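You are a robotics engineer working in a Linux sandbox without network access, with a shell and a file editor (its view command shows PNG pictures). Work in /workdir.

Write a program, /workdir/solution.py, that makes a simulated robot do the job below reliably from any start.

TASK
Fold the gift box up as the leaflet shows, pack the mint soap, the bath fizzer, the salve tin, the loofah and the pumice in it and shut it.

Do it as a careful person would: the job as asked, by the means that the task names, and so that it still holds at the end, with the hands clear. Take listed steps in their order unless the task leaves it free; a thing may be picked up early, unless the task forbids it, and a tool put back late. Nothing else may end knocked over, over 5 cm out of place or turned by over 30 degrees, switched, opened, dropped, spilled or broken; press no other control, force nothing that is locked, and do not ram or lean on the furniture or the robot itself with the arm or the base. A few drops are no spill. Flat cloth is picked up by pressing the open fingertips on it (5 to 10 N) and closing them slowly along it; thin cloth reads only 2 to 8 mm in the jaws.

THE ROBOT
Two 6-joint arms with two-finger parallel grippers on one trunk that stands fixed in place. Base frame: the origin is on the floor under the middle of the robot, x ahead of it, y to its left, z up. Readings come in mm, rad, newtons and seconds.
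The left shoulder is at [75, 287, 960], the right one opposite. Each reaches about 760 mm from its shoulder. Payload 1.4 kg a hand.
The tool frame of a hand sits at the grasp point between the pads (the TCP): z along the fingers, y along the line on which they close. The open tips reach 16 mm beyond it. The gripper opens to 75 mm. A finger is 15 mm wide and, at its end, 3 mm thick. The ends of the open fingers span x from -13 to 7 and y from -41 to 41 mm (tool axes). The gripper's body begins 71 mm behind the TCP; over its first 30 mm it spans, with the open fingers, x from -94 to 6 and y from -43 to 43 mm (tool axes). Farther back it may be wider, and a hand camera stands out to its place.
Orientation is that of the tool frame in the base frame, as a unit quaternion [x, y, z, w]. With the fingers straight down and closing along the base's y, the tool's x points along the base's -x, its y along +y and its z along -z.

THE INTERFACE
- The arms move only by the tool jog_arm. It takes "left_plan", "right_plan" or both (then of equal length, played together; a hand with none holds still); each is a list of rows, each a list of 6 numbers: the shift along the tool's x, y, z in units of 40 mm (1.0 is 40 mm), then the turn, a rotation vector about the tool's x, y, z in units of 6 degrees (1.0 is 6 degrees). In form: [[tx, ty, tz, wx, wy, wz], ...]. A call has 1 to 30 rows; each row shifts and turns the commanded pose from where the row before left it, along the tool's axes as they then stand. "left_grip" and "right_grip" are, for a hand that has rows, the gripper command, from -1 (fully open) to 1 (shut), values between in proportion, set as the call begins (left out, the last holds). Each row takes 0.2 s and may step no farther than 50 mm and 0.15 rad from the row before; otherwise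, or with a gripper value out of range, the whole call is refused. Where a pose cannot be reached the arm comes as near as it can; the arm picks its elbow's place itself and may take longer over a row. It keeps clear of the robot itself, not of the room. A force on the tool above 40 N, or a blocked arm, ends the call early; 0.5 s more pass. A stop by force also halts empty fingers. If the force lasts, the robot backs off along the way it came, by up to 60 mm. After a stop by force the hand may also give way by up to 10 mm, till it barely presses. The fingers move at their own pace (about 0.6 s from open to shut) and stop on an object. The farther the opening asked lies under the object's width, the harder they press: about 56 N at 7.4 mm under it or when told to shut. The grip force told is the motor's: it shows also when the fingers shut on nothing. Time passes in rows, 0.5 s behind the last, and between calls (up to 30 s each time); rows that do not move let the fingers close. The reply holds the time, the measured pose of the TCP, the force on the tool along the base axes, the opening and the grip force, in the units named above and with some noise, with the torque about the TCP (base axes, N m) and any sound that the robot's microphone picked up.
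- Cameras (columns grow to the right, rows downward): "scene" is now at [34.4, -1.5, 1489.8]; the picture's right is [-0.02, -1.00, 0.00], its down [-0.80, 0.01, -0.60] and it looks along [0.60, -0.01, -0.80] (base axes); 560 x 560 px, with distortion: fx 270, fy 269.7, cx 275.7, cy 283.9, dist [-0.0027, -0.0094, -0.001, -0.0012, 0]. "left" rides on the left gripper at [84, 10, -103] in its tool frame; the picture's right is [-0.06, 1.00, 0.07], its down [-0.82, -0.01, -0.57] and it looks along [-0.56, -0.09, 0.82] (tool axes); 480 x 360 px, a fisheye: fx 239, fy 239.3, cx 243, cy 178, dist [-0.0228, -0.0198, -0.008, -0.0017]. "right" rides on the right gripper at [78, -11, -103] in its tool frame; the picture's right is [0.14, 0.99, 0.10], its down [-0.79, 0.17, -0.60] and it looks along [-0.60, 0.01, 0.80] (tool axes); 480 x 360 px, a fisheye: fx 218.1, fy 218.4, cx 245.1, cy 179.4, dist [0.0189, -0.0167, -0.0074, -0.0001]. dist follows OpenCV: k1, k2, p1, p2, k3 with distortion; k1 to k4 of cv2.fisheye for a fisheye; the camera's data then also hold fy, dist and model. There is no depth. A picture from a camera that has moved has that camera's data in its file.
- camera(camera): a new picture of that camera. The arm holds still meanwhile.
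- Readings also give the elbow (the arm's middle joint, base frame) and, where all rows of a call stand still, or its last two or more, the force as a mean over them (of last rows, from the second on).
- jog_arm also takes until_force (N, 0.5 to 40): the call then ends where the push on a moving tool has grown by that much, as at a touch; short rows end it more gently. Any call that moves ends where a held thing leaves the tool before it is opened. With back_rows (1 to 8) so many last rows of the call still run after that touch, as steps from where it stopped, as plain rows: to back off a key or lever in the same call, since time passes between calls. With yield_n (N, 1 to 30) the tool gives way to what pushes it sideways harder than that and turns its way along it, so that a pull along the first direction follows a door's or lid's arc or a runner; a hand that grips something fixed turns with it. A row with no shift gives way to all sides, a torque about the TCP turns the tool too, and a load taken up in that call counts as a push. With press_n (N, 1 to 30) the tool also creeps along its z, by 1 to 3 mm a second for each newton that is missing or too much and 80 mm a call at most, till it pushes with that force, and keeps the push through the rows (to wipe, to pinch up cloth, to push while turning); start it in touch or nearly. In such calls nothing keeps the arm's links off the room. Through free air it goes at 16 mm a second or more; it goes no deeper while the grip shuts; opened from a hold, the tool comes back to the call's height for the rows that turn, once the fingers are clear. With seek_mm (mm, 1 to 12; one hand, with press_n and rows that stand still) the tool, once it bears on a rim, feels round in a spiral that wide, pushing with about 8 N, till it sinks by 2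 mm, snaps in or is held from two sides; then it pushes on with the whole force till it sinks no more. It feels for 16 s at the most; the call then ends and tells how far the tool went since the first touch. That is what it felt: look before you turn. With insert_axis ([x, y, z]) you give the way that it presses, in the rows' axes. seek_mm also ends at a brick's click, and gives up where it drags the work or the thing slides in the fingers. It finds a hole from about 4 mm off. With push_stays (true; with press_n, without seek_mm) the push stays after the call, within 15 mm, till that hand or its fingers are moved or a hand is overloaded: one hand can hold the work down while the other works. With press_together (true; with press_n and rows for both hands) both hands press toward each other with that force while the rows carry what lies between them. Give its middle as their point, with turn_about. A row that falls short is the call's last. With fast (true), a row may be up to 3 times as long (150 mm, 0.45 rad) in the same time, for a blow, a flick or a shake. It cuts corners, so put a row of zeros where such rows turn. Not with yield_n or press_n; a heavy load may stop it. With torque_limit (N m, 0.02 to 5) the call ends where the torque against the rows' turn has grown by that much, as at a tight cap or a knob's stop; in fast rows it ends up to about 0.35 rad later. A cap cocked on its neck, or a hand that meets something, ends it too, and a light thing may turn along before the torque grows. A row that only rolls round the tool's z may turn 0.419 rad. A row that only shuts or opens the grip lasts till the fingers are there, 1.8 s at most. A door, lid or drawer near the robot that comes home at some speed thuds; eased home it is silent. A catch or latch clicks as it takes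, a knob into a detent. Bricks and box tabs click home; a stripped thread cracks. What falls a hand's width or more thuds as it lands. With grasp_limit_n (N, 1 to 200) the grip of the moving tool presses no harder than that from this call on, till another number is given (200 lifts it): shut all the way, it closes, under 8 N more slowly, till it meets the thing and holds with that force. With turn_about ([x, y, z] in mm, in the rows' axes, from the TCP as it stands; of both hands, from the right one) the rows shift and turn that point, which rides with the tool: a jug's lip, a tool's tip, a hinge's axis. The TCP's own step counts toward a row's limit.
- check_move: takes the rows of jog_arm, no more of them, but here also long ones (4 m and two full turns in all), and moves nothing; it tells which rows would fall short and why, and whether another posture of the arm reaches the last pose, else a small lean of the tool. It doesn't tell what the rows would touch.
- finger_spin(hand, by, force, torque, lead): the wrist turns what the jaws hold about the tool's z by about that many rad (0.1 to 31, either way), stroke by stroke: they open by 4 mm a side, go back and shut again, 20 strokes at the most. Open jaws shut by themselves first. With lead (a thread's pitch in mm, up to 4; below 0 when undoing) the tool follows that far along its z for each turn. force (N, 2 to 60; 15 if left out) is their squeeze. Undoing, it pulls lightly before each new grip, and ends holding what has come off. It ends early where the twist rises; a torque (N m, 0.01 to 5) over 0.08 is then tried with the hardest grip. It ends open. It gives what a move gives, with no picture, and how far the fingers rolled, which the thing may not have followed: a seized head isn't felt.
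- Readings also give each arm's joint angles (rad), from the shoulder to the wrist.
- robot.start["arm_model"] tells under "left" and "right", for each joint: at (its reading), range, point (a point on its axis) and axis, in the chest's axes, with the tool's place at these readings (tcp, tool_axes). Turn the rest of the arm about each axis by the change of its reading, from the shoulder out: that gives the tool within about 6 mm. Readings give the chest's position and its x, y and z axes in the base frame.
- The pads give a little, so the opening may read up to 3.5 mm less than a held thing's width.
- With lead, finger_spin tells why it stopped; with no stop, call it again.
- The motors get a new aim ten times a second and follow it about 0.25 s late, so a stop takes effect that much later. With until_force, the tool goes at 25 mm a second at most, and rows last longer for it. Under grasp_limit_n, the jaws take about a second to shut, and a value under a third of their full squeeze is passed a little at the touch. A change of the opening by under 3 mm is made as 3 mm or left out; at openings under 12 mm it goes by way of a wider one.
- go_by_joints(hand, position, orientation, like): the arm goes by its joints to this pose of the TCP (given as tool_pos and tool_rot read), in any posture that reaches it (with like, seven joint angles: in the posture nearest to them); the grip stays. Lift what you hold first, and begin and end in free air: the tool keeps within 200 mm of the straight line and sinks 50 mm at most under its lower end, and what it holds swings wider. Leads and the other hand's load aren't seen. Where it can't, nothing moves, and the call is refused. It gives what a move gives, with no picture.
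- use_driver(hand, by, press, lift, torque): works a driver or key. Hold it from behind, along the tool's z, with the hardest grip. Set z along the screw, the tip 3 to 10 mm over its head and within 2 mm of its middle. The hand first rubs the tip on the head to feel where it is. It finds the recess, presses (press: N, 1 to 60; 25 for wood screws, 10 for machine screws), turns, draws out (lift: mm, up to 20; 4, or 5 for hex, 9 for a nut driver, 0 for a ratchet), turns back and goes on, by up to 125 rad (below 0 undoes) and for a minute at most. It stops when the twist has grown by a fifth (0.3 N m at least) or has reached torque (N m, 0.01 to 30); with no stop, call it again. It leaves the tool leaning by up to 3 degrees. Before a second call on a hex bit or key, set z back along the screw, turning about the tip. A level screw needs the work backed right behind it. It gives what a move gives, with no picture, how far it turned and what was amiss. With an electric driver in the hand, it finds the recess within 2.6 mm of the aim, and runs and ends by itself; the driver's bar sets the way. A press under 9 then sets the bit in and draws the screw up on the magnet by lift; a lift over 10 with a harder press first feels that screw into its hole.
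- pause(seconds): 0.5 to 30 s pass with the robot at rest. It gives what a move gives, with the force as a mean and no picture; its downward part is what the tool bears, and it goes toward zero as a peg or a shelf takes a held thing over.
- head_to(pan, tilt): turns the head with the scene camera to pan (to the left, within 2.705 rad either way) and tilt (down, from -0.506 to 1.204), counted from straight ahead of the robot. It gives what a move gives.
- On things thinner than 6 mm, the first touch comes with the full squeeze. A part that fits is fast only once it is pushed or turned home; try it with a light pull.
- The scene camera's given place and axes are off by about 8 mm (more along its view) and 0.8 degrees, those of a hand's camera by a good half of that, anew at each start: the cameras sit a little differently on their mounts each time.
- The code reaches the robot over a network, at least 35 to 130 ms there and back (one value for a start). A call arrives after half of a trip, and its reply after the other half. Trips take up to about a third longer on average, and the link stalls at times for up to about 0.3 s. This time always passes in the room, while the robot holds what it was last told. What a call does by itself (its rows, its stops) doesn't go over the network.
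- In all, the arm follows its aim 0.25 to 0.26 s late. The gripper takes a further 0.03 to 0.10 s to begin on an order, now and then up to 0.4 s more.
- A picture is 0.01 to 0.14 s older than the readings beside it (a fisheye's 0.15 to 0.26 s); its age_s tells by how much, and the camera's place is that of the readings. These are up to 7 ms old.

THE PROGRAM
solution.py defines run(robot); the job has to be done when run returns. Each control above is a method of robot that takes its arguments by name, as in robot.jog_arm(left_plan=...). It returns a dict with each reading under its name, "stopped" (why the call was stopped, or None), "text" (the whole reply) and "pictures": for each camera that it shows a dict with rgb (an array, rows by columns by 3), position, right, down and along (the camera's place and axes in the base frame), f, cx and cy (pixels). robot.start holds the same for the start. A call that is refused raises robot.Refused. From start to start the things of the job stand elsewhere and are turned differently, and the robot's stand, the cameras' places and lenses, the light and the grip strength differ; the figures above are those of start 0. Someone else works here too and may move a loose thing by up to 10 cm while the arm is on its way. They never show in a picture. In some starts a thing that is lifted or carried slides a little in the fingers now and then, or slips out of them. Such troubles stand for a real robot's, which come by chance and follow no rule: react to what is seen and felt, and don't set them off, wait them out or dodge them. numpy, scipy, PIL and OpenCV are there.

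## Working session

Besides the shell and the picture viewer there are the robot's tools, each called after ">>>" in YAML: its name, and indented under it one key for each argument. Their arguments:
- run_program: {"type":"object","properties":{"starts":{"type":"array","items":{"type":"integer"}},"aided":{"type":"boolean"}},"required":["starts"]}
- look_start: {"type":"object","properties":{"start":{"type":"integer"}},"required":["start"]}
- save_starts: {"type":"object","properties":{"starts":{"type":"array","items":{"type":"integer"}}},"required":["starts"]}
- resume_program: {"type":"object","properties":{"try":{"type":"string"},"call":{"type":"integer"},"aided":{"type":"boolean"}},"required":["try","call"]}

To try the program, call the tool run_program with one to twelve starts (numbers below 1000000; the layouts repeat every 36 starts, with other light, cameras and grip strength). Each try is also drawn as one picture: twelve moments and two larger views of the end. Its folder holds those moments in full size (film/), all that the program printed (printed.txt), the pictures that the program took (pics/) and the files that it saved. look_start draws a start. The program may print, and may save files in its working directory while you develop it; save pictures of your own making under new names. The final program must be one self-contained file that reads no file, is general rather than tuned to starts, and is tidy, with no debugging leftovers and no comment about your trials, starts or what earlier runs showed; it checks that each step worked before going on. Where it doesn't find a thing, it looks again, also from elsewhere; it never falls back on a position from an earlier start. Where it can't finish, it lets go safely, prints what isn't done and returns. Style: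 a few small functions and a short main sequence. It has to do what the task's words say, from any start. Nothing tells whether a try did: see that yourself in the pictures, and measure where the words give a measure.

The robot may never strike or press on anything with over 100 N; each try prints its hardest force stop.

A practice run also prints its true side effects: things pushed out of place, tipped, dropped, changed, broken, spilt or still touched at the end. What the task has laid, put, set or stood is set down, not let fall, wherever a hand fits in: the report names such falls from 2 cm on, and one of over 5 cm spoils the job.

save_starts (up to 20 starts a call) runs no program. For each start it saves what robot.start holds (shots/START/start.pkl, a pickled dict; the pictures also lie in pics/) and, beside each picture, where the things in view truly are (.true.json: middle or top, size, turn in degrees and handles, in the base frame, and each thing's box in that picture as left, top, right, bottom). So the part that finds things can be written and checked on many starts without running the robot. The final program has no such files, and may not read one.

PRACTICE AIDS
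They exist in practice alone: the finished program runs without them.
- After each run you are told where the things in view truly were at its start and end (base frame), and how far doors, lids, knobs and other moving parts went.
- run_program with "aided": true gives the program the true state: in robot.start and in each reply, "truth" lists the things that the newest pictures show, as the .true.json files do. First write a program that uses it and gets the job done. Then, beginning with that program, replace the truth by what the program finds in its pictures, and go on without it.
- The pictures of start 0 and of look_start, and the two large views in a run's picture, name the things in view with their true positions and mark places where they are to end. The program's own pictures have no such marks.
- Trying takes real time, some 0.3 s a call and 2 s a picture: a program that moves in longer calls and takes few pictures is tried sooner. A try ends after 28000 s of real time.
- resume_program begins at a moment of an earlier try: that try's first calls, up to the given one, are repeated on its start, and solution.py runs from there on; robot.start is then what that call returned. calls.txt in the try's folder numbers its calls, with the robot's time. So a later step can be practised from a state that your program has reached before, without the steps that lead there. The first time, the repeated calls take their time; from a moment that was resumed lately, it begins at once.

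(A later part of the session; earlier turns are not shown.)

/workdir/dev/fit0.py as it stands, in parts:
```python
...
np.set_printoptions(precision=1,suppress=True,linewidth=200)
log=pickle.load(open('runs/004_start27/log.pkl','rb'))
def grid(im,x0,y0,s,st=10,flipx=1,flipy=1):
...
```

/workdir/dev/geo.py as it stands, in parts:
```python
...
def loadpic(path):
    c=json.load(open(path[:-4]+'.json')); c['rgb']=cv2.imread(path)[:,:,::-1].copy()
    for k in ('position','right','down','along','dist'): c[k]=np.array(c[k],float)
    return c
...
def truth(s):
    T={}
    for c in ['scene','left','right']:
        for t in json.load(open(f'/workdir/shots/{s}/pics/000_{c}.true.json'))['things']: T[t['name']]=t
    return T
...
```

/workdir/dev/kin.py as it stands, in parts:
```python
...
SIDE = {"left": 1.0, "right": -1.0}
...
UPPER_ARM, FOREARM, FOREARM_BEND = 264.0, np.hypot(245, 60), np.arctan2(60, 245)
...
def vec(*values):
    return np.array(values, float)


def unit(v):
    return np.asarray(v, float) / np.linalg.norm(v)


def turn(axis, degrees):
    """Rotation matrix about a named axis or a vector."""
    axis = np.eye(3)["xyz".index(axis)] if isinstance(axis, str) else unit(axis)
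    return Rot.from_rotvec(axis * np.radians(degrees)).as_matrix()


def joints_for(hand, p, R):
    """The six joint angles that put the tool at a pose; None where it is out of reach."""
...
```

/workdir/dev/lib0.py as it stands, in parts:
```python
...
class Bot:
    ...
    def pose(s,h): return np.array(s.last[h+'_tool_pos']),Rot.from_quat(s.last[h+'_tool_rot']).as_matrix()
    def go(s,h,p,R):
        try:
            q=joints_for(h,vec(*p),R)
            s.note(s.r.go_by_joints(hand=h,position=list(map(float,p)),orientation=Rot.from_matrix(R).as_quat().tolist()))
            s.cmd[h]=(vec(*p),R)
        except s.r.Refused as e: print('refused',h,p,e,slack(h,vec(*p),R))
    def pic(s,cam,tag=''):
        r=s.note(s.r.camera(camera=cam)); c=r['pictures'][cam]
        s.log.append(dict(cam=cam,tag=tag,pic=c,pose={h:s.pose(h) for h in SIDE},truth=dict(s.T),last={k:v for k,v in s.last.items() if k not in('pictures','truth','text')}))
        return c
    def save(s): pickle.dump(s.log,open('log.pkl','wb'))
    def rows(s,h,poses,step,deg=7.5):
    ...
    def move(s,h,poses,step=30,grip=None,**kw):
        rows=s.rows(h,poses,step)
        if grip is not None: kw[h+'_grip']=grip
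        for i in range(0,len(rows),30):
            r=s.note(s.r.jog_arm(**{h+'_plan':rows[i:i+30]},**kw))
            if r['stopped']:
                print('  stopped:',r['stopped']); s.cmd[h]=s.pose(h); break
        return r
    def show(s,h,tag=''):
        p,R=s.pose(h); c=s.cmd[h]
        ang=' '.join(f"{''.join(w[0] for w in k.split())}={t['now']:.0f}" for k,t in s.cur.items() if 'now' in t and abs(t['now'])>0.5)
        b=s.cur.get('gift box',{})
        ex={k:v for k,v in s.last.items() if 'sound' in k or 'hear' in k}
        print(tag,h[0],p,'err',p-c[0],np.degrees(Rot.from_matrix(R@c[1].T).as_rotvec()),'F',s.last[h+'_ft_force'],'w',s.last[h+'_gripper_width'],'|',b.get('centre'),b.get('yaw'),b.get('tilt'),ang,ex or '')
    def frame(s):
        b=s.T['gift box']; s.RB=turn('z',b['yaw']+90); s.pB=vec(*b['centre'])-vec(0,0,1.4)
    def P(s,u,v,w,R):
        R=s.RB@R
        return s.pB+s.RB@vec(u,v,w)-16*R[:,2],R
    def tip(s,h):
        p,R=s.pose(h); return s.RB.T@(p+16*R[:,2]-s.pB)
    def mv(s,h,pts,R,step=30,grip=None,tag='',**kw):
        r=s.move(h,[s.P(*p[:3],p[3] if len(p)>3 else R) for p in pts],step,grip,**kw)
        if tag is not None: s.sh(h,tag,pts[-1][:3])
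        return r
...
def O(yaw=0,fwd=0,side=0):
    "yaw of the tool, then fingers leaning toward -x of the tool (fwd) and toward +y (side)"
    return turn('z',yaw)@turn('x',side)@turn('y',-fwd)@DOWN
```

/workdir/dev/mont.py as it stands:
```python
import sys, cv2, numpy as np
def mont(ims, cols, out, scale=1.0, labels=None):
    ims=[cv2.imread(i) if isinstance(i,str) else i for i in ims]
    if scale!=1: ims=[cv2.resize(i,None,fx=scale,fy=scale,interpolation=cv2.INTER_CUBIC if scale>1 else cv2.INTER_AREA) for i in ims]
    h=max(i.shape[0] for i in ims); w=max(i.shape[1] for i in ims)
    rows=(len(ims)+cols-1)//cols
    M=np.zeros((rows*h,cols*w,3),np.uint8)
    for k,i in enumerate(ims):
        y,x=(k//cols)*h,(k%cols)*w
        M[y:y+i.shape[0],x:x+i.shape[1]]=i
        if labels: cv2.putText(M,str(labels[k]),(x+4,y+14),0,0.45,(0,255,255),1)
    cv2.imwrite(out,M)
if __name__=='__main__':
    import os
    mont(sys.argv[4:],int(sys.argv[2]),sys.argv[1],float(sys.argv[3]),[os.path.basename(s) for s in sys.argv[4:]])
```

```bash
cd /workdir; cat >> dev/kin.py <<'E'


STIFFNESS = vec(80, 80, 80, 10, 10, 10) * 1000.0


def pose_for(hand, q):
    """The tool's pose at six joint angles."""
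    side = SIDE[hand]
    fore = q[1] + q[2] - FOREARM_BEND
    pitch = q[1] + q[2] + q[3] - np.pi / 2
    wrist = vec(20 + UPPER_ARM * np.sin(q[1]) + FOREARM * np.sin(fore) + 74 * np.cos(pitch), 0,
                UPPER_ARM * np.cos(q[1]) + FOREARM * np.cos(fore) - 74 * np.sin(pitch))
    swing = Rot.from_euler("z", -side * q[0]).as_matrix()
    R = swing @ Rot.from_euler("YZX", [pitch, side * (q[4] - np.pi / 2), -side * q[5]]).as_matrix()
    R = R @ np.array([[0.0, 0, 1], [0, 1, 0], [-1, 0, 0]])
    return vec(60, 300 * side, 960) + swing @ wrist + R @ vec(44.0, 0, 166.3), R


def jacobian(hand, q, point=vec(0, 0, 0)):
    p, R = pose_for(hand, q)
    columns = []
    for step in np.eye(6) * 1e-5:
        p1, R1 = pose_for(hand, q + step)
        columns.append(np.r_[p1 + R1 @ point - p - R @ point, Rot.from_matrix(R1 @ R.T).as_rotvec()] / 1e-5)
    return np.array(columns).T


def loaded(hand, p, R, force, point=vec(0, 0, 16)):
    """The pose to command so that the soft arm, held at p and R, pushes with a force."""
    q = joints_for(hand, p, R)
    return pose_for(hand, q + jacobian(hand, q, point)[:3].T @ force / STIFFNESS)
E
python3 - <<'E'
import re
s=open('/workdir/dev/lib0.py').read()
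s=s.replace('''    def P(s,u,v,w,R):
        R=s.RB@R
        return s.pB+s.RB@vec(u,v,w)-16*R[:,2],R
    def tip(s,h):
        p,R=s.pose(h); return s.RB.T@(p+16*R[:,2]-s.pB)
    def mv(s,h,pts,R,step=30,grip=None,tag='',**kw):
        r=s.move(h,[s.P(*p[:3],p[3] if len(p)>3 else R) for p in pts],step,grip,**kw)
''','''    pt={h:vec(0,0,16) for h in SIDE}; off={h:vec(0,0,0) for h in SIDE}; trace=[]
    def P(s,u,v,w,R,h=None):
        R=s.RB@R
        return s.pB+s.RB@(vec(u,v,w)+(s.off[h] if h else 0))-R@(s.pt[h] if h else vec(0,0,16)),R
    def tip(s,h):
        p,R=s.pose(h); return s.RB.T@(p+R@s.pt[h]-s.pB)-s.off[h]
    def mv(s,h,pts,R,step=30,grip=None,tag='',F=None,**kw):
        poses=[s.P(*p[:3],p[3] if len(p)>3 else R,h) for p in pts]
        if F is not None: poses=[loaded(h,*p,s.RB@vec(*F),s.pt[h]) for p in poses]
        r=s.move(h,poses,step,grip,**kw)
        s.trace.append((h,s.cmd[h],{k:v for k,v in r.items() if k not in('pictures','truth','text')}))
''')
s=s.replace("def save(s): pickle.dump(s.log,open('log.pkl','wb'))","def save(s): pickle.dump(s.log,open('log.pkl','wb')); pickle.dump(s.trace,open('trace.pkl','wb'))")
open('/workdir/dev/lib0.py','w').write(s)
E
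cat > dev/e2.py <<'E'
def run(robot):
    b=Bot(robot); b.frame()
    RR=O(45,25)
    b.go('left',*b.P(0,165,80,O())); b.go('right',*b.P(0,-20,80,RR))
    b.mv('right',[(0,-20,25)],RR,grip=1); b.mv('right',[(0,-20,9)],RR,5);  b.mv('right',[(0,-20,9)],RR,8,F=(0,0,-14))
    for name,RL,g,pt,f in [('closed10',O(0,0,-10),1,(0,-3,16),8),('one20',O(0,0,-20),-1,(0,37.5,16),4),('one45',O(0,0,-45),-1,(0,37.5,16),4),('one45',O(0,0,-45),-1,(0,37.5,16),8),('edge',O(-90,-5,0),1,(-5,0,16),6),('corner',O(0,-20,-30),-1,(6,37.5,16),4)]:
        print(name,f); b.pt['left']=vec(*pt)
        b.mv('left',[(0,156,25)],RL,grip=g,tag=None)
        b.mv('left',[(0,156,0)],RL,6,F=(0,0,-2),tag=None)
        b.mv('left',[(0,145,0)],RL,4,F=(0,-f,-2))
        b.mv('left',[(0,145,6)],RL,3,F=(0,-f,1))
        b.mv('left',[(0,142,16)],RL,3,F=(0,-f*.7,2))
        b.mv('left',[(0,170,30),(0,170,70)],RL,20)
        b.pt['left']=vec(0,0,16)
        b.mv('left',[(0,70,70,O()),(0,70,30,O()),(0,135,25,O()),(0,135,-4,O()),(0,135,30,O())],RL,20,grip=1,tag='flat')
    b.save()
E
cat dev/kin.py dev/lib0.py dev/e2.py > solution.py; python3 - <<'E'
import sys; sys.path.insert(0,'/workdir/dev')
from kin import *
for h in SIDE:
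    q=vec(.3,.5,1.2,.8,1.3,.6); print(joints_for(h,*pose_for(h,q)))
E
```

```text
[0.3 0.5 1.2 0.8 1.3 0.6]
[0.3 0.5 1.2 0.8 1.3 0.6]
```

>>> run_program:
  starts: [27]
  aided: true

```text
start 27: the program ran to its end; ended at 83 s after 47 calls; force stops 1, the hardest at 40 N; side effects: the hand isn't clear of gb; picture: runs/006_start27/film.png
truly, at the start (base frame, mm): gift box middle [368.0, 120.0, 733.0], turned -84.0 degrees; mint soap middle [384.0, -274.0, 752.0], turned 57.0 degrees; gift box inside top [370.0, 121.0, 735.0], turned -84.0 degrees; bath fizzer middle [412.0, -210.0, 752.0], turned -143.0 degrees; salve tin middle [305.0, -267.0, 752.0], turned -82.0 degrees; loofah middle [333.0, -169.0, 753.0]; pumice middle [378.0, -97.0, 753.0], turned 0.0 degrees; gift box front wall middle [267.0, 110.0, 733.0], turned to -0.0 degrees (shut 90.0, open 0.0); gift box wall top middle [240.0, 107.0, 733.0], turned to -0.0 degrees (shut 90.0, open 0.0); gift box inner wall middle [212.0, 104.0, 733.0], turned to -0.0 degrees (shut 90.0, open 0.0); treats board middle [362.0, -198.0, 736.0], turned 159.0 degrees; gift box right front ear middle [279.0, -11.0, 733.0], turned to -0.0 degrees (shut 90.0, open 0.0); gift box right side middle [381.0, 0.0, 733.0], turned to 0.0 degrees (shut 90.0, open 0.0); gift box left front ear middle [253.0, 230.0, 733.0], turned to -0.0 degrees (shut 90.0, open 0.0); gift box left side middle [355.0, 241.0, 733.0], turned to 0.0 degrees (shut 90.0, open 0.0); gift box back wall middle [469.0, 131.0, 733.0], turned to -0.0 degrees (shut 90.0, open 0.0)
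truly, at the end (base frame, mm): gift box middle [369.0, 115.0, 733.0], turned -84.0 degrees; mint soap middle [384.0, -274.0, 752.0], turned 57.0 degrees; gift box inside top [370.0, 115.0, 735.0], turned -84.0 degrees; bath fizzer middle [412.0, -210.0, 752.0], turned -143.0 degrees; salve tin middle [305.0, -267.0, 752.0], turned -82.0 degrees; loofah middle [333.0, -169.0, 753.0]; pumice middle [378.0, -97.0, 753.0], turned 0.0 degrees; gift box left side middle [355.0, 235.0, 733.0], turned to -0.0 degrees (shut 90.0, open 0.0); gift box right side middle [382.0, -6.0, 733.0], turned to 0.0 degrees (shut 90.0, open 0.0); gift box front wall middle [268.0, 103.0, 733.0], turned to 0.0 degrees (shut 90.0, open 0.0); gift box left back ear middle [455.0, 246.0, 734.0], turned to 1.3 degrees (shut 90.0, open 0.0); gift box left front ear middle [253.0, 223.0, 733.0], turned to 0.2 degrees (shut 90.0, open 0.0); gift box back wall middle [469.0, 126.0, 733.0], turned to -0.0 degrees (shut 90.0, open 0.0); gift box wall top middle [240.0, 100.0, 733.0], turned to -0.0 degrees (shut 90.0, open 0.0); gift box right front ear middle [281.0, -17.0, 733.0], turned to 0.0 degrees (shut 90.0, open 0.0); gift box right back ear middle [482.0, 6.0, 733.0], turned to 0.0 degrees (shut 90.0, open 0.0)
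truly, parts that move: gift box front wall turns from 90 (shut) to 0 (open) degrees: -0 at the start, -0 to -0 on the way, 0 at the end; gift box wall top turns from 90 (shut) to 0 (open) degrees: -0 at the start, -0 to -0 on the way, -0 at the end; gift box inner wall turns from 90 (shut) to 0 (open) degrees: -0 at the start, -0 to -0 on the way, -0 at the end; gift box right front ear turns from 90 (shut) to 0 (open) degrees: -0 at the start, -0 to -0 on the way, 0 at the end; gift box right side turns from 90 (shut) to 0 (open) degrees: 0 at the start, 0 to 0 on the way, 0 at the end; gift box left front ear turns from 90 (shut) to 0 (open) degrees: -0 at the start, -0 to 0.2 on the way, 0.2 at the end; gift box left side turns from 90 (shut) to 0 (open) degrees: 0 at the start, 0 to 3.7 on the way, -0 at the end; gift box back wall turns from 90 (shut) to 0 (open) degrees: -0 at the start, -0 to -0 on the way, -0 at the end
 r [  0 -20  25] [  0.2 -18.6  28.4] F [1 0 1] | [0 0 1] 6 0 
 r [  0 -20   9] [  0.  -18.6  12.1] F [-1  0  2] | [0 0 1] 6 0 
 r [  0 -20   9] [ -3.6 -21.7   7.1] F [-1 -2 13] | [0 0 1] 6 0 
closed10 8
 l [  0 145   0] [  0.7 141.2   0.2] F [1 9 6] | [0 0 1] 6 0 
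 l [  0 145   6] [  1.2 140.8   4.1] F [ 3  6 -4] | [0 0 1] 6 0 ls=4
 l [  0 142  16] [  2.2 118.3  21.1] F [-2  1  0] | [0 0 1] 6 0 ls=1
 l [  0 170  70] [ -0.6 168.6  67.7] F [ 0 -1 -2] | [0 0 1] 6 0 ls=1
flat l [  0 135  30] [ -1.4 133.4  27.1] F [ 0  0 -1] | [0 0 1] 6 0 
one20 4
 l [  0 145   0] [  0.  142.7   0.4] F [1 5 2] | [0 0 1] 6 0 
 l [  0 145   6] [ -0.2 142.7   3.7] F [ 1  3 -3] | [0 0 1] 6 0 ls=3
 l [  0 142  16] [  2.2 129.   18.6] F [ 3  1 -2] | [0 0 1] 6 0 ls=1
 l [  0 170  70] [ -0.6 168.1  68.3] F [ 0  0 -1] | [0 0 1] 6 0 ls=1
flat l [  0 135  30] [ 0.2 82.7 73.6] F [-1  0  0] | [0 0 1] 6 0 ls=1
one45 4
 l [  0 145   0] [-3.1 80.7 43.7] F [ 1  0 -1] | [0 0 1] 6 0 ls=1
 l [  0 145   6] [-2.6 77.6 51.9] F [ 3  2 -4] | [0 0 1] 6 0 ls=1
 l [  0 142  16] [-2.  82.7 56.7] F [ 1  0 -3] | [0 0 1] 6 0 ls=1
 l [  0 170  70] [ -0.7 120.4 107.7] F [ 2  1 -1] | [0 0 1] 6 0 ls=1
flat l [  0 135  30] [ -0.7  61.5 125.5] F [-1  0 -1] | [0 0 1] 6 0 ls=1
one45 8
 l [  0 145   0] [ -5.5  38.2 115.8] F [ 3  3 -1] | [0 0 1] 6 0 ls=1
 l [  0 145   6] [ -6.5  40.1 130.2] F [ 0 -1  0] | [0 0 1] 6 0 ls=1
 l [  0 142  16] [ -6.1  46.6 134.4] F [-1  0 -1] | [0 0 1] 6 0 ls=1
 l [  0 170  70] [ -1.  110.2 144.3] F [ 0  0 -1] | [0 0 1] 6 0 ls=1
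flat l [  0 135  30] [  2.   24.8 187.6] F [0 2 1] | [0 0 1] 6 0 ls=1
edge 6
 l [  0 145   0] [ 37.9  34.6 182. ] F [6 7 8] | [0 0 1] 6 0 ls=1
 l [  0 145   6] [ 37.1  36.9 182.7] F [5 4 3] | [0 0 1] 6 0 ls=1
 l [  0 142  16] [ 30.5  42.6 185. ] F [4 2 2] | [0 0 1] 6 0 ls=1
 l [  0 170  70] [-10.5 106.4 204.6] F [-3  1 -2] | [0 0 1] 6 0 ls=1
  stopped: stopped in row 16 (right hand): the force on the tool passed its limit at 40 N (the readings are from after the stop); the commanded pose is now the measured one
flat l [  0 135  30] [-14.1  16.8 232.5] F [-2  1  0] | [0 0 1] 6 0 ls=1
corner 4
 l [  0 145   0] [  7.5 146.    3.3] F [1 5 5] | [ 1 -1  1] 6 0 ls=1
 l [  0 145   6] [  6.9 142.4   4.2] F [0 4 0] | [ 1 -3  1] 6 0 ls=1
 l [  0 142  16] [  0.2 129.1  16.6] F [ 1  0 -1] | [ 0 -6  1] 6 0 ls=1
 l [  0 170  70] [  2.1 165.3  62.4] F [-2 -1 -2] | [ 0 -6  1] 6 0 ls=1
flat l [  0 135  30] [  0.8 132.   23.1] F [ 2  1 -2] | [ 0 -5  1] 6 0 lbe=1
```

```bash
cd /workdir; python3 - <<'E'
import sys; sys.path.insert(0,'/workdir/dev')
from kin import *; import pickle
np.set_printoptions(precision=2,suppress=True,linewidth=200)
tr=pickle.load(open('runs/006_start27/trace.pkl','rb'))
base=set(tr[0][2])
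for i,(h,c,r) in enumerate(tr):
    ex={k:v for k,v in r.items() if k not in base and 'allow' not in k}
    if ex and i<24: print(i,ex)
    if i<16:
        q=np.delete(r[h+'_joint angles'],2); qc=joints_for(h,*c)
        tau=-jacobian(h,q).T@np.r_[r[h+'_ft_force'],1000*np.array(r[h+'_wrist_torque'])]/1000
        print(i,h,np.degrees(qc-q),tau,tau/(qc-q))
E
```

```text
0 right [-0.1   0.27  0.31 -0.39 -0.03 -0.12] [ 0.32  0.68  0.5   0.16 -0.08  0.01] [-173.27  143.42   92.7   -23.25  163.9    -6.38]
1 right [-0.1   0.39  0.2  -0.34 -0.03 -0.12] [-0.19  0.56  0.1  -0.14  0.09 -0.03] [ 106.43   82.05   28.9    22.93 -191.37   13.07]
2 right [-0.16  4.87  2.5   5.03 -0.09 -0.12] [ 0.27  5.64  2.63  0.27 -0.1   0.13] [-96.16  66.38  60.12   3.03  63.32 -60.95]
3 left [-0.15  0.58  0.04 -0.12 -0.37 -0.11] [-0.46  0.1  -0.43 -0.39  0.23 -0.07] [ 171.76    9.49 -705.76  188.14  -35.48   35.83]
4 left [ 0.08  0.47  0.   -0.23  0.23 -0.09] [-0.11  0.92  0.41 -0.13  0.22 -0.05] [ -79.6   111.82 5522.21   33.13   54.46   34.26]
5 left [ 1.89  0.13 -0.01 -1.19 -6.03  2.1 ] [ 2.5   1.77  0.87 -0.25 -1.16  0.39] [   75.68   789.39 -3988.93    11.83    11.04    10.7 ]
6 left [ 1.67 -0.96 -0.02 -0.37 -7.03  2.17] [ 1.91 -0.57  0.47  0.68 -1.31  0.29] [   65.56    33.76 -1089.07  -105.23    10.7      7.58]
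7 left [-0.09 -0.47 -0.03  0.24 -0.91  0.25] [-0.06 -0.44 -0.93 -0.53 -0.09  0.05] [  38.91   53.07 1596.38 -124.08    5.39   11.38]
8 left [-0.16 -0.65  0.15 -0.01  0.3  -0.05] [-0.14 -0.43 -0.17  0.16  0.08 -0.04] [   50.15    37.48   -64.81 -1058.74    14.78    49.61]
9 left [-0.16 -0.59  0.04  0.12  0.22 -0.23] [ 0.11 -0.29 -0.02  0.18 -0.09  0.01] [-38.74  28.18 -25.96  81.54 -22.72  -2.82]
10 left [-0.35 -0.2   0.17  0.08 -0.23 -0.46] [ 0.29  0.28  1.4   0.99 -0.17  0.01] [-47.53 -80.71 483.23 716.04  41.87  -1.21]
11 left [-0.18  0.38  0.26 -0.3   0.12 -0.4 ] [ 0.12  1.17  0.39 -0.28  0.04 -0.07] [-38.19 174.69  87.41  52.75  19.46  10.15]
12 left [ 1.15  0.23  0.16 -1.11 -2.56  0.94] [ 1.41  0.61  0.37 -0.03 -0.72  0.2 ] [ 70.08 150.21 131.62   1.58  16.08  11.94]
13 left [ 0.86 -0.73 -0.18 -0.08 -3.57  1.2 ] [ 0.97 -0.72 -0.15  0.26 -0.82  0.24] [  64.34   56.35   49.31 -179.48   13.08   11.59]
14 left [-0.08 -0.52  0.16  0.24 -0.59  0.34] [ 0.58 -0.11  0.92  0.76 -0.31  0.09] [-434.35   11.56  326.09  181.77   29.58   14.98]
15 left [-0.24 -0.34  0.01  0.11  0.12 -0.1 ] [-0.05 -0.33 -0.15  0.15 -0.02  0.04] [   12.88    55.53 -1198.58    80.74   -11.04   -20.87]
16 {'left hand out of reach, approached as far as the arm can': 'row 4 (row 4: the arm would meet the other arm; short by 14.0 mm and 0.07 rad)'}
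23 {'left hand out of reach, approached as far as the arm can': 'row 3 (row 3: the arm would meet the other arm; short by 4.0 mm and 0.035 rad)'}
```

```bash
cd /workdir; python3 - <<'E'
s=open('/workdir/dev/lib0.py').read()
s=s.replace('''            if r['stopped']:''','''            for k in r:
                if 'out of reach' in k: print('  SHORT',r[k]); s.cmd[h]=s.pose(h)
            if r['stopped']:''')
s=s.replace("{t['now']:.0f}\" for k,t in s.cur.items() if 'now' in t and abs(t['now'])>0.5)\n        b=s.cur.get('gift box');","{t['now']:.1f}\" for k,t in s.cur.items() if 'now' in t and abs(t['now'])>0.5)\n        b=s.cur.get('gift box');")
open('/workdir/dev/lib0.py','w').write(s)
E
cat > dev/e2.py <<'E'
def run(robot):
    b=Bot(robot); b.frame()
    RR=O(10,10,35)
    b.go('left',*b.P(0,165,80,O())); b.go('right',*b.P(0,-20,80,RR)); b.pic('left')
    b.mv('right',[(0,-20,25)],RR,grip=1,tag=None); b.mv('right',[(0,-20,3)],RR,8,F=(0,0,-14))
    RL=O(0,0,-20); b.pt['left']=vec(0,37.5,16)
    for u in (0,-112):
      for k in range(3):
        b.mv('left',[(u,156,15)],RL,grip=-1,tag=None)
        b.mv('left',[(u,156,0)],RL,6,F=(0,0,-3),tag=None)
        b.mv('left',[(u,145,0)],RL,6,F=(0,-5,-3))
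        b.mv('left',[(u,145,6)],RL,20,F=(0,-4,1))
        b.mv('left',[(u,145,10)],RL,20,F=(0,-4,1))
        b.mv('left',[(u,143,20)],RL,20,F=(0,-3,1))
        b.mv('left',[(u,170,20)],RL,20)
    b.save()
E
cat dev/kin.py dev/lib0.py dev/e2.py > solution.py
```

```text
(no output)
```

>>> run_program:
  starts: [33]
  aided: true

```text
start 33: the program ran to its end; ended at 53 s after 47 calls; force stops 0; side effects: gb is still touched; picture: runs/007_start33/film.png
truly, at the start (base frame, mm): gift box middle [440.0, 58.0, 743.0], turned -93.0 degrees; mint soap middle [335.0, -335.0, 763.0], turned -50.0 degrees; gift box inside top [441.0, 58.0, 745.0], turned -93.0 degrees; bath fizzer middle [326.0, -271.0, 763.0], turned -103.0 degrees; salve tin middle [458.0, -229.0, 761.0], turned -6.0 degrees; loofah middle [405.0, -303.0, 763.0]; pumice middle [389.0, -185.0, 762.0], turned -90.0 degrees; gift box inner wall middle [283.0, 67.0, 743.0], turned to -0.0 degrees (shut 90.0, open 0.0); gift box wall top middle [311.0, 65.0, 743.0], turned to -0.0 degrees (shut 90.0, open 0.0); treats board middle [382.0, -289.0, 747.0], turned -25.0 degrees; gift box right front ear middle [331.0, -57.0, 743.0], turned to -0.0 degrees (shut 90.0, open 0.0); gift box front wall middle [338.0, 64.0, 743.0], turned to -0.0 degrees (shut 90.0, open 0.0); gift box right side middle [433.0, -63.0, 743.0], turned to 0.0 degrees (shut 90.0, open 0.0); gift box left front ear middle [344.0, 185.0, 743.0], turned to -0.0 degrees (shut 90.0, open 0.0); gift box left side middle [446.0, 179.0, 743.0], turned to 0.0 degrees (shut 90.0, open 0.0); gift box right back ear middle [534.0, -68.0, 743.0], turned to 0.0 degrees (shut 90.0, open 0.0)
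truly, at the end (base frame, mm): gift box middle [440.0, 58.0, 743.0], turned -93.0 degrees; gift box inside top [441.0, 58.0, 745.0], turned -93.0 degrees; bath fizzer middle [326.0, -271.0, 763.0], turned -103.0 degrees; salve tin middle [458.0, -229.0, 761.0], turned -6.0 degrees; pumice middle [389.0, -185.0, 762.0], turned -90.0 degrees; gift box left front ear middle [344.0, 185.0, 743.0], turned to -0.0 degrees (shut 90.0, open 0.0); gift box right side middle [433.0, -63.0, 743.0], turned to 0.0 degrees (shut 90.0, open 0.0); gift box front wall middle [339.0, 64.0, 743.0], turned to 0.0 degrees (shut 90.0, open 0.0); gift box back wall middle [541.0, 53.0, 743.0], turned to 0.0 degrees (shut 90.0, open 0.0); gift box left side middle [446.0, 179.0, 743.0], turned to 0.0 degrees (shut 90.0, open 0.0); gift box right front ear middle [331.0, -57.0, 743.0], turned to 0.0 degrees (shut 90.0, open 0.0); gift box right back ear middle [534.0, -68.0, 743.0], turned to 0.0 degrees (shut 90.0, open 0.0); gift box wall top middle [311.0, 65.0, 743.0], turned to -0.0 degrees (shut 90.0, open 0.0); gift box inner wall middle [283.0, 67.0, 743.0], turned to -0.0 degrees (shut 90.0, open 0.0); gift box left back ear middle [547.0, 174.0, 743.0], turned to 0.0 degrees (shut 90.0, open 0.0); gift box lid middle [637.0, 48.0, 743.0], turned to -0.0 degrees (shut 90.0, open 0.0)
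truly, parts that move: gift box inner wall turns from 90 (shut) to 0 (open) degrees: -0 at the start, -0 to -0 on the way, -0 at the end; gift box wall top turns from 90 (shut) to 0 (open) degrees: -0 at the start, -0 to -0 on the way, -0 at the end; gift box right front ear turns from 90 (shut) to 0 (open) degrees: -0 at the start, -0 to -0 on the way, 0 at the end; gift box front wall turns from 90 (shut) to 0 (open) degrees: -0 at the start, -0 to -0 on the way, 0 at the end; gift box right side turns from 90 (shut) to 0 (open) degrees: 0 at the start, 0 to 0 on the way, 0 at the end; gift box left front ear turns from 90 (shut) to 0 (open) degrees: -0 at the start, -0 to -0 on the way, -0 at the end; gift box left side turns from 90 (shut) to 0 (open) degrees: 0 at the start, 0 to 0 on the way, 0 at the end; gift box right back ear turns from 90 (shut) to 0 (open) degrees: 0 at the start, 0 to 0 on the way, 0 at the end
 r [  0 -20   3] [ -6.4 -29.4   5.2] F [-4 -4 18] | [0 0 1] -3 0 
 l [  0 145   0] [  0.4 139.8  -1.2] F [4 3 0] | [0 0 1] -3 0 
 l [  0 145   6] [ -1.2 127.6   6.2] F [ 5 -1 -2] | [0 0 1] -3 0 
 l [  0 145  10] [ -0.8 125.5  10.6] F [-1  0 -1] | [0 0 1] -3 0 
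 l [  0 143  20] [ -0.7 126.2  20.6] F [ 5  0 -3] | [0 0 1] -3 0 
 l [  0 170  20] [ -3.9 168.8  15.7] F [-5 -1  0] | [0 0 1] -3 0 
 l [  0 145   0] [ -1.  139.4  -1.3] F [1 4 2] | [0 0 1] -3 0 
 l [  0 145   6] [ -0.8 131.    5.2] F [ 4  1 -1] | [0 0 1] -3 0 
 l [  0 145  10] [  0.4 129.   10.7] F [1 1 0] | [0 0 1] -3 0 
 l [  0 143  20] [ -1.2 129.4  20.4] F [ 0  0 -1] | [0 0 1] -3 0 
 l [  0 170  20] [ -0.3 168.2  19.3] F [ 3 -1 -2] | [0 0 1] -3 0 
 l [  0 145   0] [ -0.4 140.5  -2.6] F [0 5 3] | [0 0 1] -3 0 
 l [  0 145   6] [ -1.8 125.9   5.1] F [ 0  0 -1] | [0 0 1] -3 0 
 l [  0 145  10] [  0.9 124.2  10.5] F [ 5  0 -2] | [0 0 1] -3 0 
 l [  0 143  20] [ -0.4 125.7  20.6] F [-4  0  0] | [0 0 1] -3 0 
 l [  0 170  20] [ -0.  167.6  18.6] F [-5 -1  1] | [0 0 1] -3 0 
 l [-112  145    0] [-110.2  135.7   -0.8] F [2 3 0] | [0 0 1] -3 0 
 l [-112  145    6] [-111.2  130.9    7.4] F [ 0  0 -2] | [0 0 1] -3 0 
 l [-112  145   10] [-110.1  130.1   11.7] F [ 0  1 -1] | [0 0 1] -3 0 
 l [-112  143   20] [-111.3  129.6   20.7] F [ 0  0 -1] | [0 0 1] -3 0 
 l [-112  170   20] [-112.5  168.    19.3] F [-1 -1  1] | [0 0 1] -3 0 
 l [-112  145    0] [-118.4  134.5   -2.1] F [-2  2  0] | [0 0 1] -3 0 
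 l [-112  145    6] [-110.5  131.1    8.3] F [-1  0  0] | [0 0 1] -3 0 
 l [-112  145   10] [-109.7  129.1   12. ] F [-1  0  0] | [0 0 1] -3 0 
 l [-112  143   20] [-112.6  129.5   21.5] F [ 2 -1 -3] | [0 0 1] -3 0 
 l [-112  170   20] [-109.5  168.4   19.3] F [ 0 -1 -1] | [0 0 1] -3 0 
 l [-112  145    0] [-116.3  135.4   -2.6] F [-2  2  0] | [0 0 1] -3 0 
 l [-112  145    6] [-111.5  132.9    8.2] F [-2  0  1] | [0 0 1] -3 0 
 l [-112  145   10] [-111.1  129.6   12.8] F [ 4  0 -3] | [0 0 1] -3 0 
 l [-112  143   20] [-111.2  130.4   21.8] F [ 1 -1  0] | [0 0 1] -3 0 
 l [-112  170   20] [-112.9  170.4   20.2] F [ 0 -1 -1] | [0 0 1] -3 0
```

```bash
cd /workdir; python3 - <<'E'
import sys; sys.path.insert(0,'/workdir/dev')
from kin import *; from geo import *
from collections import defaultdict
np.set_printoptions(precision=2,suppress=True,linewidth=200)
D=defaultdict(list)
Ts=[{k.replace('gift box ',''):v for k,v in truth(s).items()} for s in range(36)]
Ts.append(pickle.load(open('runs/004_start27/log.pkl','rb'))[-1]['truth'])
for T in Ts:
    if 'left side' not in T or 'right side' not in T: continue
    d=vec(*T['left side']['centre'])-T['right side']['centre']+vec(*T['left side']['pivot'])-T['right side']['pivot']
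    R=turn('z',np.degrees(np.arctan2(d[1],d[0]))-90); c=vec(*T['gift box']['centre'])
    for k,t in T.items():
        if 'now' in t:
            D[k,'c'].append(R.T@(t['centre']-c)); D[k,'p'].append(R.T@(t['pivot']-c))
            if 'handles' in t: D[k,'h'].append(R.T@(t['handles'][0]-c))
    D['inside','c'].append(R.T@(T['inside']['top']-c))
    D['thick',''].append(vec(*T['gift box']['foot_top_z'])-c[2])
for k in sorted(D): print(k,len(D[k]),np.mean(D[k],0))
E
```

```text
('back wall', 'c') 23 [101.2    0.12   0.  ]
('back wall', 'p') 23 [76.39  0.01  0.  ]
('front wall', 'c') 28 [-101.49    0.06    0.  ]
('front wall', 'p') 28 [-76.72  -0.02   0.  ]
('inner wall', 'c') 27 [-156.71    0.1     0.  ]
('inner wall', 'h') 27 [-172.77    0.04    0.  ]
('inner wall', 'p') 27 [-132.45    0.04    0.  ]
('inside', 'c') 28 [1.56 0.15 1.5 ]
('left back ear', 'c') 8 [100.46 121.16   0.  ]
('left back ear', 'h') 8 [121.29 111.24   0.  ]
('left back ear', 'p') 8 [ 73.03 121.82   0.  ]
('left front ear', 'c') 25 [-102.55  121.03    0.  ]
('left front ear', 'h') 25 [-125.43  111.14    0.  ]
('left front ear', 'p') 25 [-73.42 121.83   0.  ]
('left lid wing', 'c') 1 [200.89 111.4    0.  ]
('left lid wing', 'h') 1 [211.43 125.37   0.  ]
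('left lid wing', 'p') 1 [197.89  92.61   0.  ]
('left side', 'c') 28 [ -0.17 121.3    0.  ]
('left side', 'p') 28 [-0.06 96.63  0.  ]
('lid', 'c') 2 [197.12  -0.49   0.  ]
('lid', 'p') 2 [125.44   0.27   0.  ]
('lid flap', 'c') 1 [288.67   0.51   0.  ]
('lid flap', 'h') 1 [301.7    0.13   0.  ]
('lid flap', 'p') 1 [268.57   0.63   0.  ]
('right back ear', 'c') 14 [ 100.59 -120.76    0.  ]
('right back ear', 'h') 14 [ 121.8  -116.73    0.  ]
('right back ear', 'p') 14 [  73.28 -121.8     0.  ]
('right front ear', 'c') 27 [-102.49 -120.97    0.  ]
('right front ear', 'h') 27 [-125.2  -116.74    0.  ]
('right front ear', 'p') 27 [ -73.19 -121.67    0.  ]
('right lid wing', 'c') 1 [ 200.42 -110.79    0.  ]
('right lid wing', 'h') 1 [ 211.97 -125.09    0.  ]
('right lid wing', 'p') 1 [197.45 -91.37   0.  ]
('right side', 'c') 28 [  -0.09 -121.08    0.  ]
('right side', 'p') 28 [ -0.14 -96.44   0.  ]
('thick', '') 28 [-1.5  1.5]
('wall top', 'c') 28 [-129.21    0.      0.  ]
('wall top', 'p') 28 [-125.68   -0.05    0.  ]
```

```bash
cd /workdir; cat > dev/vis.py <<'E'
import cv2

CARD = 3.0


def mirrored(half):
    return list(half) + [(u, -v) for u, v in reversed(half)]


def box_panels():
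    """name: (parent, a point of the hinge, its axis, outline), all on the flat blank.

    The box's frame has its origin on the table under the middle of the floor,
    u from the front wall to the lid, v to the left and w up.
    """
    panels = {
        "floor": (None, None, None, mirrored([(-76.5, 96.5), (76.5, 96.5)])),
        "front": ("floor", (-76.5, 0), (0, 1), mirrored([(-126, 96), (-76.5, 96)])),
        "top": ("front", (-126, 0), (0, 1), mirrored([(-132.5, 92.5), (-126, 92.5)])),
        "inner": ("top", (-132.5, 0), (0, 1), mirrored(
            [(-178.5, 33), (-181, 35), (-181, 65), (-178.5, 67), (-178.5, 92.5), (-132.5, 92.5)])),
        "back": ("floor", (76.5, 0), (0, -1), mirrored([(76.5, 96), (126, 96)])),
        "lid": ("back", (126, 0), (0, -1), mirrored([(126, 92), (268.5, 92)])),
        "flap": ("lid", (268.5, 0), (0, -1), mirrored([(268.5, 86), (309, 78)])),
    }
    for name, s in SIDE.items():
        def on_side(points):
            return [(u, s * v) for u, v in points][::int(s)]
        panels[name + " side"] = ("floor", (0, 96.5 * s), (s, 0), on_side(
            [(-73.2, 96.5), (-73.2, 146), (73.2, 146), (73.2, 96.5)]))
        panels[name + " front ear"] = (name + " side", (-73.2, 0), (0, 1), on_side(
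            [(-132, 97.5), (-132, 134), (-117, 144.5), (-73.2, 144.5), (-73.2, 97.5)]))
        panels[name + " back ear"] = (name + " side", (73.2, 0), (0, -1), on_side(
            [(73.2, 97.5), (73.2, 144.5), (114, 144.5), (128, 134), (128, 97.5)]))
        panels[name + " wing"] = ("lid", (0, 92 * s), (s, 0), on_side(
            [(131, 92), (134, 103), (143, 114), (158, 124), (180, 131), (247, 131), (264, 92)]))
    return panels


PANELS = box_panels()


def panel_frames(folds):
    """For each panel the (R, t) that takes flat points to their places at these fold angles."""
    frames = {"floor": (np.eye(3), np.zeros(3))}
    for name, (parent, point, axis, _) in PANELS.items():
        if parent:
            R, t = frames[parent]
            hinge, own = vec(*point, CARD / 2), turn(vec(*axis, 0), folds.get(name, 0.0))
            frames[name] = (R @ own, R @ (hinge - own @ hinge) + t)
    return frames


def rim_samples(spacing=7.0):
    """Points along the panels' outlines: panel index, place and direction."""
    samples = []
    for index, (_, _, _, outline) in enumerate(PANELS.values()):
        for a, b in zip(outline, outline[1:] + outline[:1]):
            a, b = vec(*a, 0), vec(*b, 0)
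            count = int(np.linalg.norm(b - a) / spacing)
            for k in range(count):
                samples.append((index, a + (b - a) * (k + 0.5) / count, unit(b - a)))
    return [np.array(column) for column in zip(*samples)]


RIM_PANEL, RIM_POINT, RIM_ALONG = rim_samples()


class View:
    """One picture with its lens; R and p place the camera in the base frame."""

    def __init__(self, picture):
        self.lens = picture
        self.rgb = picture["rgb"].astype(np.float32)
        self.p = vec(*picture["position"])
        self.R = Rot.from_matrix(np.array([picture[k] for k in ("right", "down", "along")]).T).as_matrix()

    def pixels(self, X):
        """Pixels of points that are given in the camera's axes."""
        lens, d = self.lens, self.lens["dist"]
        if lens["model"] == "fisheye":
            radius = np.hypot(X[..., 0], X[..., 1]) + 1e-9
            angle = np.arctan2(radius, X[..., 2])
            t = np.minimum(angle, 1.25) ** 2
            scale = angle * (1 + t * (d[0] + t * (d[1] + t * (d[2] + t * d[3])))) / radius
            x, y = X[..., 0] * scale, X[..., 1] * scale
        else:
            depth = np.maximum(X[..., 2], 1.0)
            a, b = X[..., 0] / depth, X[..., 1] / depth
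            r = np.minimum(a * a + b * b, 3.0)
            scale = 1 + r * (d[0] + r * (d[1] + r * d[4]))
            x = a * scale + 2 * d[2] * a * b + d[3] * (r + 2 * a * a)
            y = b * scale + d[2] * (r + 2 * b * b) + 2 * d[3] * a * b
        return np.stack([lens["f"] * x + lens["cx"], lens["fy"] * y + lens["cy"]], -1)


def sample(image, pixels):
    flat = pixels.reshape(len(pixels), -1, 2).astype(np.float32)
    values = cv2.remap(image, flat[..., 0], flat[..., 1], cv2.INTER_LINEAR)
    return values.reshape(pixels.shape[:-1] + image.shape[2:])


def placed(folds, panel, points):
    frames = list(panel_frames(folds).values())
    R, t = np.array([f[0] for f in frames]), np.array([f[1] for f in frames])
    return np.einsum("nij,nj->ni", R[panel], points) + t[panel]


def silhouette(view, R, t, folds):
    """The rim points on the box's outline in a picture, where R and t take box points to the camera."""
    height, width = view.rgb.shape[:2]
    mask = np.zeros((2 * height, 2 * width), np.uint8)
    for (_, _, _, outline), (Rp, tp) in zip(PANELS.values(), panel_frames(folds).values()):
        ring = np.array([np.linspace(vec(*a, CARD / 2), vec(*b, CARD / 2), 8)
                         for a, b in zip(outline, outline[1:] + outline[:1])]).reshape(-1, 3)
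        cv2.fillPoly(mask, [np.round(2 * view.pixels((ring @ Rp.T + tp) @ R.T + t)).astype(np.int32)], 255)

    def shown(points):
        return view.pixels(placed(folds, RIM_PANEL, points) @ R.T + t)

    low, high = shown(RIM_POINT), shown(RIM_POINT + vec(0, 0, CARD))
    along = shown(RIM_POINT + RIM_ALONG) - low
    length = np.linalg.norm(along, axis=1, keepdims=True) + 1e-9
    normal = along[:, ::-1] * vec(1, -1) / length
    middle, steps = (low + high) / 2, vec(1.5, 3, 5)[:, None]
    ahead, behind = (sample(mask, 2 * (middle[:, None] + s * steps * normal[:, None])) > 127 for s in (1, -1))
    normal *= np.where(ahead.all(1), -1, 1)[:, None]
    keep = (ahead.all(1) & ~behind.any(1)) | (behind.all(1) & ~ahead.any(1))
    keep &= (length[:, 0] > 0.12) & (middle > 4).all(1) & (middle < vec(width - 5, height - 5)).all(1)
    points = RIM_POINT + vec(0, 0, CARD) * (((high - low) * normal).sum(1) > 0)[:, None]
    return RIM_PANEL[keep], points[keep], normal[keep]


def edge_offsets(view, pixels, normal, reach):
    """How far along each normal the card's edge lies in the picture, and how clear it is."""
    steps = np.arange(-reach - 3, reach + 3.01, 0.5)
    across = normal[:, ::-1] * vec(1, -1)
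    line = pixels[:, None] + steps[:, None] * normal[:, None]
    colours = np.mean([sample(view.rgb, line + k * across[:, None]) for k in (-1.5, -0.5, 0.5, 1.5)], 0)
    pink = colours[..., 2] - 0.4 * colours[..., 1]
    total = np.cumsum(pink, 1)
    step = (2 * total[:, 5:-7] - total[:, 2:-10] - total[:, 9:-3] + pink[:, 6:-6]) / 3
    red = colours[..., 0]
    level = np.percentile(red[:, :4], 75)
    lit = (red[:, :-12] > 0.4 * level) & (red[:, 12:] > 0.22 * level) & (red[:, 6:-6] > 0.2 * level)
    score = step / (colours[:, :-12, 2] + 25) * lit
    best = np.argmax(score * (1 - 0.4 * (steps[6:-6] / reach) ** 2), 1)
    inner = np.clip(best, 1, score.shape[1] - 2)
    a, b, c = (step[np.arange(len(best)), inner + k] for k in (-1, 0, 1))
    fraction = np.clip(0.5 * (a - c) / np.minimum(a - 2 * b + c, -1e-6), -1, 1)
    clear = np.clip((score[np.arange(len(best)), inner] - 0.02) / 0.04, 0, 1) * (best == inner)
    return steps[6:-6][inner] + 0.5 * fraction, clear


def fit_outline(view, model, spread, reaches=(16, 10, 6, 4, 3, 3)):
    """Fit model(x) -> (R, t, folds) to the box's outline, with x = 0 +- spread beforehand.

    Gives x, the information that the picture holds about it and the share of the outline that was met.
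    """
    x, spread = np.zeros(len(spread)), np.asarray(spread, float)
    information, share = np.zeros((len(x), len(x))), 0.0
    for reach in reaches:
        panel, points, normal = silhouette(view, *model(x))
        if len(points) < 8:
            return x, information * 0, 0.0

        def shown(values):
            R, t, folds = model(values)
            return view.pixels(placed(folds, panel, points) @ R.T + t)

        pixels = shown(x)
        offsets, clear = edge_offsets(view, pixels, normal, reach)
        J = np.array([((shown(x + d) - pixels) * normal).sum(1) / 0.01 for d in 0.01 * np.eye(len(x))]).T
        change = np.zeros(len(x))
        for scale in reach * vec(1, 0.6, 0.4, 0.3, 0.2, 0.2):
            weight = clear / (1 + ((offsets - J @ change) / (1.5 * scale)) ** 2) ** 2
            information = J.T @ (J * weight[:, None]) / (0.3 * reach) ** 2
            pull = J.T @ (weight * offsets) / (0.3 * reach) ** 2
            change = np.linalg.solve(information + np.diag(spread ** -2), pull - x / spread ** 2)
        x = x + change
        share = np.mean((clear > 0.3) & (np.abs(offsets - J @ change) < 1.2))
    view.debug = (pixels, normal, offsets, clear, panel, points)
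    return x, information, share


def nudged(R, t, x):
    """A frame shifted by x[:3] (mm) and turned by x[3:6] (degrees) in its own axes."""
    return R @ Rot.from_rotvec(np.radians(x[3:6])).as_matrix(), t + R @ x[:3]
E
cat > dev/dv.py <<'E'
import sys,pickle,json,glob; sys.path.insert(0,'/workdir/dev')
from mont import mont
from geo import loadpic,truth
for _f in ('kin','vis'): exec(open(f'/workdir/dev/{_f}.py').read())
np.set_printoptions(precision=2,suppress=True,linewidth=200)
def draw(view,R,t,folds,s=2):
    im=cv2.resize(view.rgb[:,:,::-1].astype(np.uint8),None,fx=s,fy=s,interpolation=cv2.INTER_CUBIC)
    f=lambda p:np.round((p+.5)*s*16-8).astype(np.int32)
    for (_,_,_,o),(Rp,tp) in zip(PANELS.values(),panel_frames(folds).values()):
        ring=np.array([np.linspace(vec(*a,1.5),vec(*b,1.5),8) for a,b in zip(o,o[1:]+o[:1])]).reshape(-1,3)
        ov=im.copy(); cv2.polylines(ov,[f(view.pixels((ring@Rp.T+tp)@R.T+t))],True,(255,0,0),1,cv2.LINE_AA,4); im=cv2.addWeighted(ov,.5,im,.5,0)
    if hasattr(view,'debug'):
        px,n,o,c=view.debug[:4]
        for p,k,oo in zip(px+n*o[:,None],c,o): cv2.circle(im,tuple(map(int,f(p))),20,(0,160,0) if k>.3 and abs(oo)<1.2 else (0,0,255),-1,cv2.LINE_AA,4)
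    return im
def truebox(T):
    T={k.replace('gift box ',''):v for k,v in T.items()}
    b=T['gift box']; yaw=b['yaw']+90
    loc={'front wall':(-76.5,0),'left side':(0,96.5),'right side':(0,-96.5),'back wall':(76.5,0)}
    A=[(0,0)];B=[b['centre'][:2]]
    for k,v in loc.items():
        if k in T and np.linalg.norm(turn('z',yaw)[:2,:2]@v+b['centre'][:2]-T[k]['pivot'][:2])<2.5: A.append(v);B.append(T[k]['pivot'][:2])
    A=np.array(A,float);B=np.array(B,float)
    if len(A)>2:
        a=A-A.mean(0);c=B-B.mean(0); y2=np.degrees(np.arctan2((a[:,0]*c[:,1]-a[:,1]*c[:,0]).sum(),(a*c).sum())); yaw=yaw+0.6*((y2-yaw+180)%360-180)
    R=turn('z',yaw); return R,vec(*(B.mean(0)-R[:2,:2]@A.mean(0)),(b['centre'][2]-1.5+b['foot_top_z'][0])/2)
E
python3 - <<'E'
exec(open('/workdir/dev/dv.py').read())
import time
log=pickle.load(open('runs/004_start27/log.pkl','rb')); ims=[];tops=[]
for l in log[:8]+log[-2:]:
    v=View(l['pic']); RB,pB=truebox(l['truth']); R0,t0=v.R.T@RB,v.R.T@(pB-v.p)
    model=lambda x:(*nudged(R0,t0,x),{})
    t=time.time();x,I,sh=fit_outline(v,model,[20,20,20,5,5,5]); o,c=v.debug[2:4]; print(l['cam'],x,sh,np.median(np.abs(o[c>.5])),time.time()-t)
    ims.append(draw(v,*model(x)))
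    R,t,_=model(x)
    U,V=np.meshgrid(np.arange(-190,320,.3),np.arange(155,-155,-.3))
    tops.append(sample(v.rgb,v.pixels(np.stack([U,V,0*U+3],-1)@R.T+t))[:,:,::-1])
mont([ims[i] for i in (2,4,7,9)],2,'tmp/m.png')
from fit0 import grid
top=np.hstack([tops[2][:,:560],tops[3][:,560:1050],tops[7][:,1050:1250],tops[4][:,1250:]]).astype(np.uint8); top[:,:150]=tops[9][:,:150]
for p in PANELS.values(): cv2.polylines(top,[np.round((np.array(p[3])*[1,-1]+[190,155])/.3*16).astype(np.int32)],True,(255,0,0),1,cv2.LINE_AA,4)
cv2.imwrite('tmp/a.png',grid(top,-190,155,1/.3,10,1,-1))
E
```

```text
scene [ 1.4   6.37  1.59 -0.07 -0.38  1.29] 0.9545454545454546 0.18016189336776733 0.03448987007141113
left [-5.14  3.32 -0.85 -2.34  0.52 -0.82] 0.5117647058823529 0.6189839318394661 0.032335758209228516
left [-7.8  -1.3  -0.33  0.09 -0.45 -0.79] 0.40437158469945356 0.1205480769276619 0.03238081932067871
left [-2.48  1.63 -0.3   0.91  0.09 -0.81] 0.6857142857142857 0.12244147807359695 0.034284353256225586
left [ 2.66  1.62 -1.68  1.14 -0.56 -0.44] 0.68 0.40795337222516537 0.029765605926513672
left [-2.87  3.05 -0.42  0.27 -0.76 -0.49] 0.8157894736842105 0.2579521983861923 0.029095172882080078
left [-5.8   5.28 -3.02  0.22 -0.12 -1.29] 0.7230769230769231 0.3531087338924408 0.03325009346008301
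left [ 2.91 -3.21 -0.89  0.43 -1.11 -1.35] 0.7083333333333334 0.37347961962223053 0.03455066680908203
right [-1.38 13.6  -1.46  0.72  0.58  1.59] 0.8059701492537313 0.2763217017054558 0.03293633460998535
right [-0.43 13.48 -0.7   0.43  0.88  1.81] 0.7931034482758621 0.2465299740433693 0.03194141387939453
```

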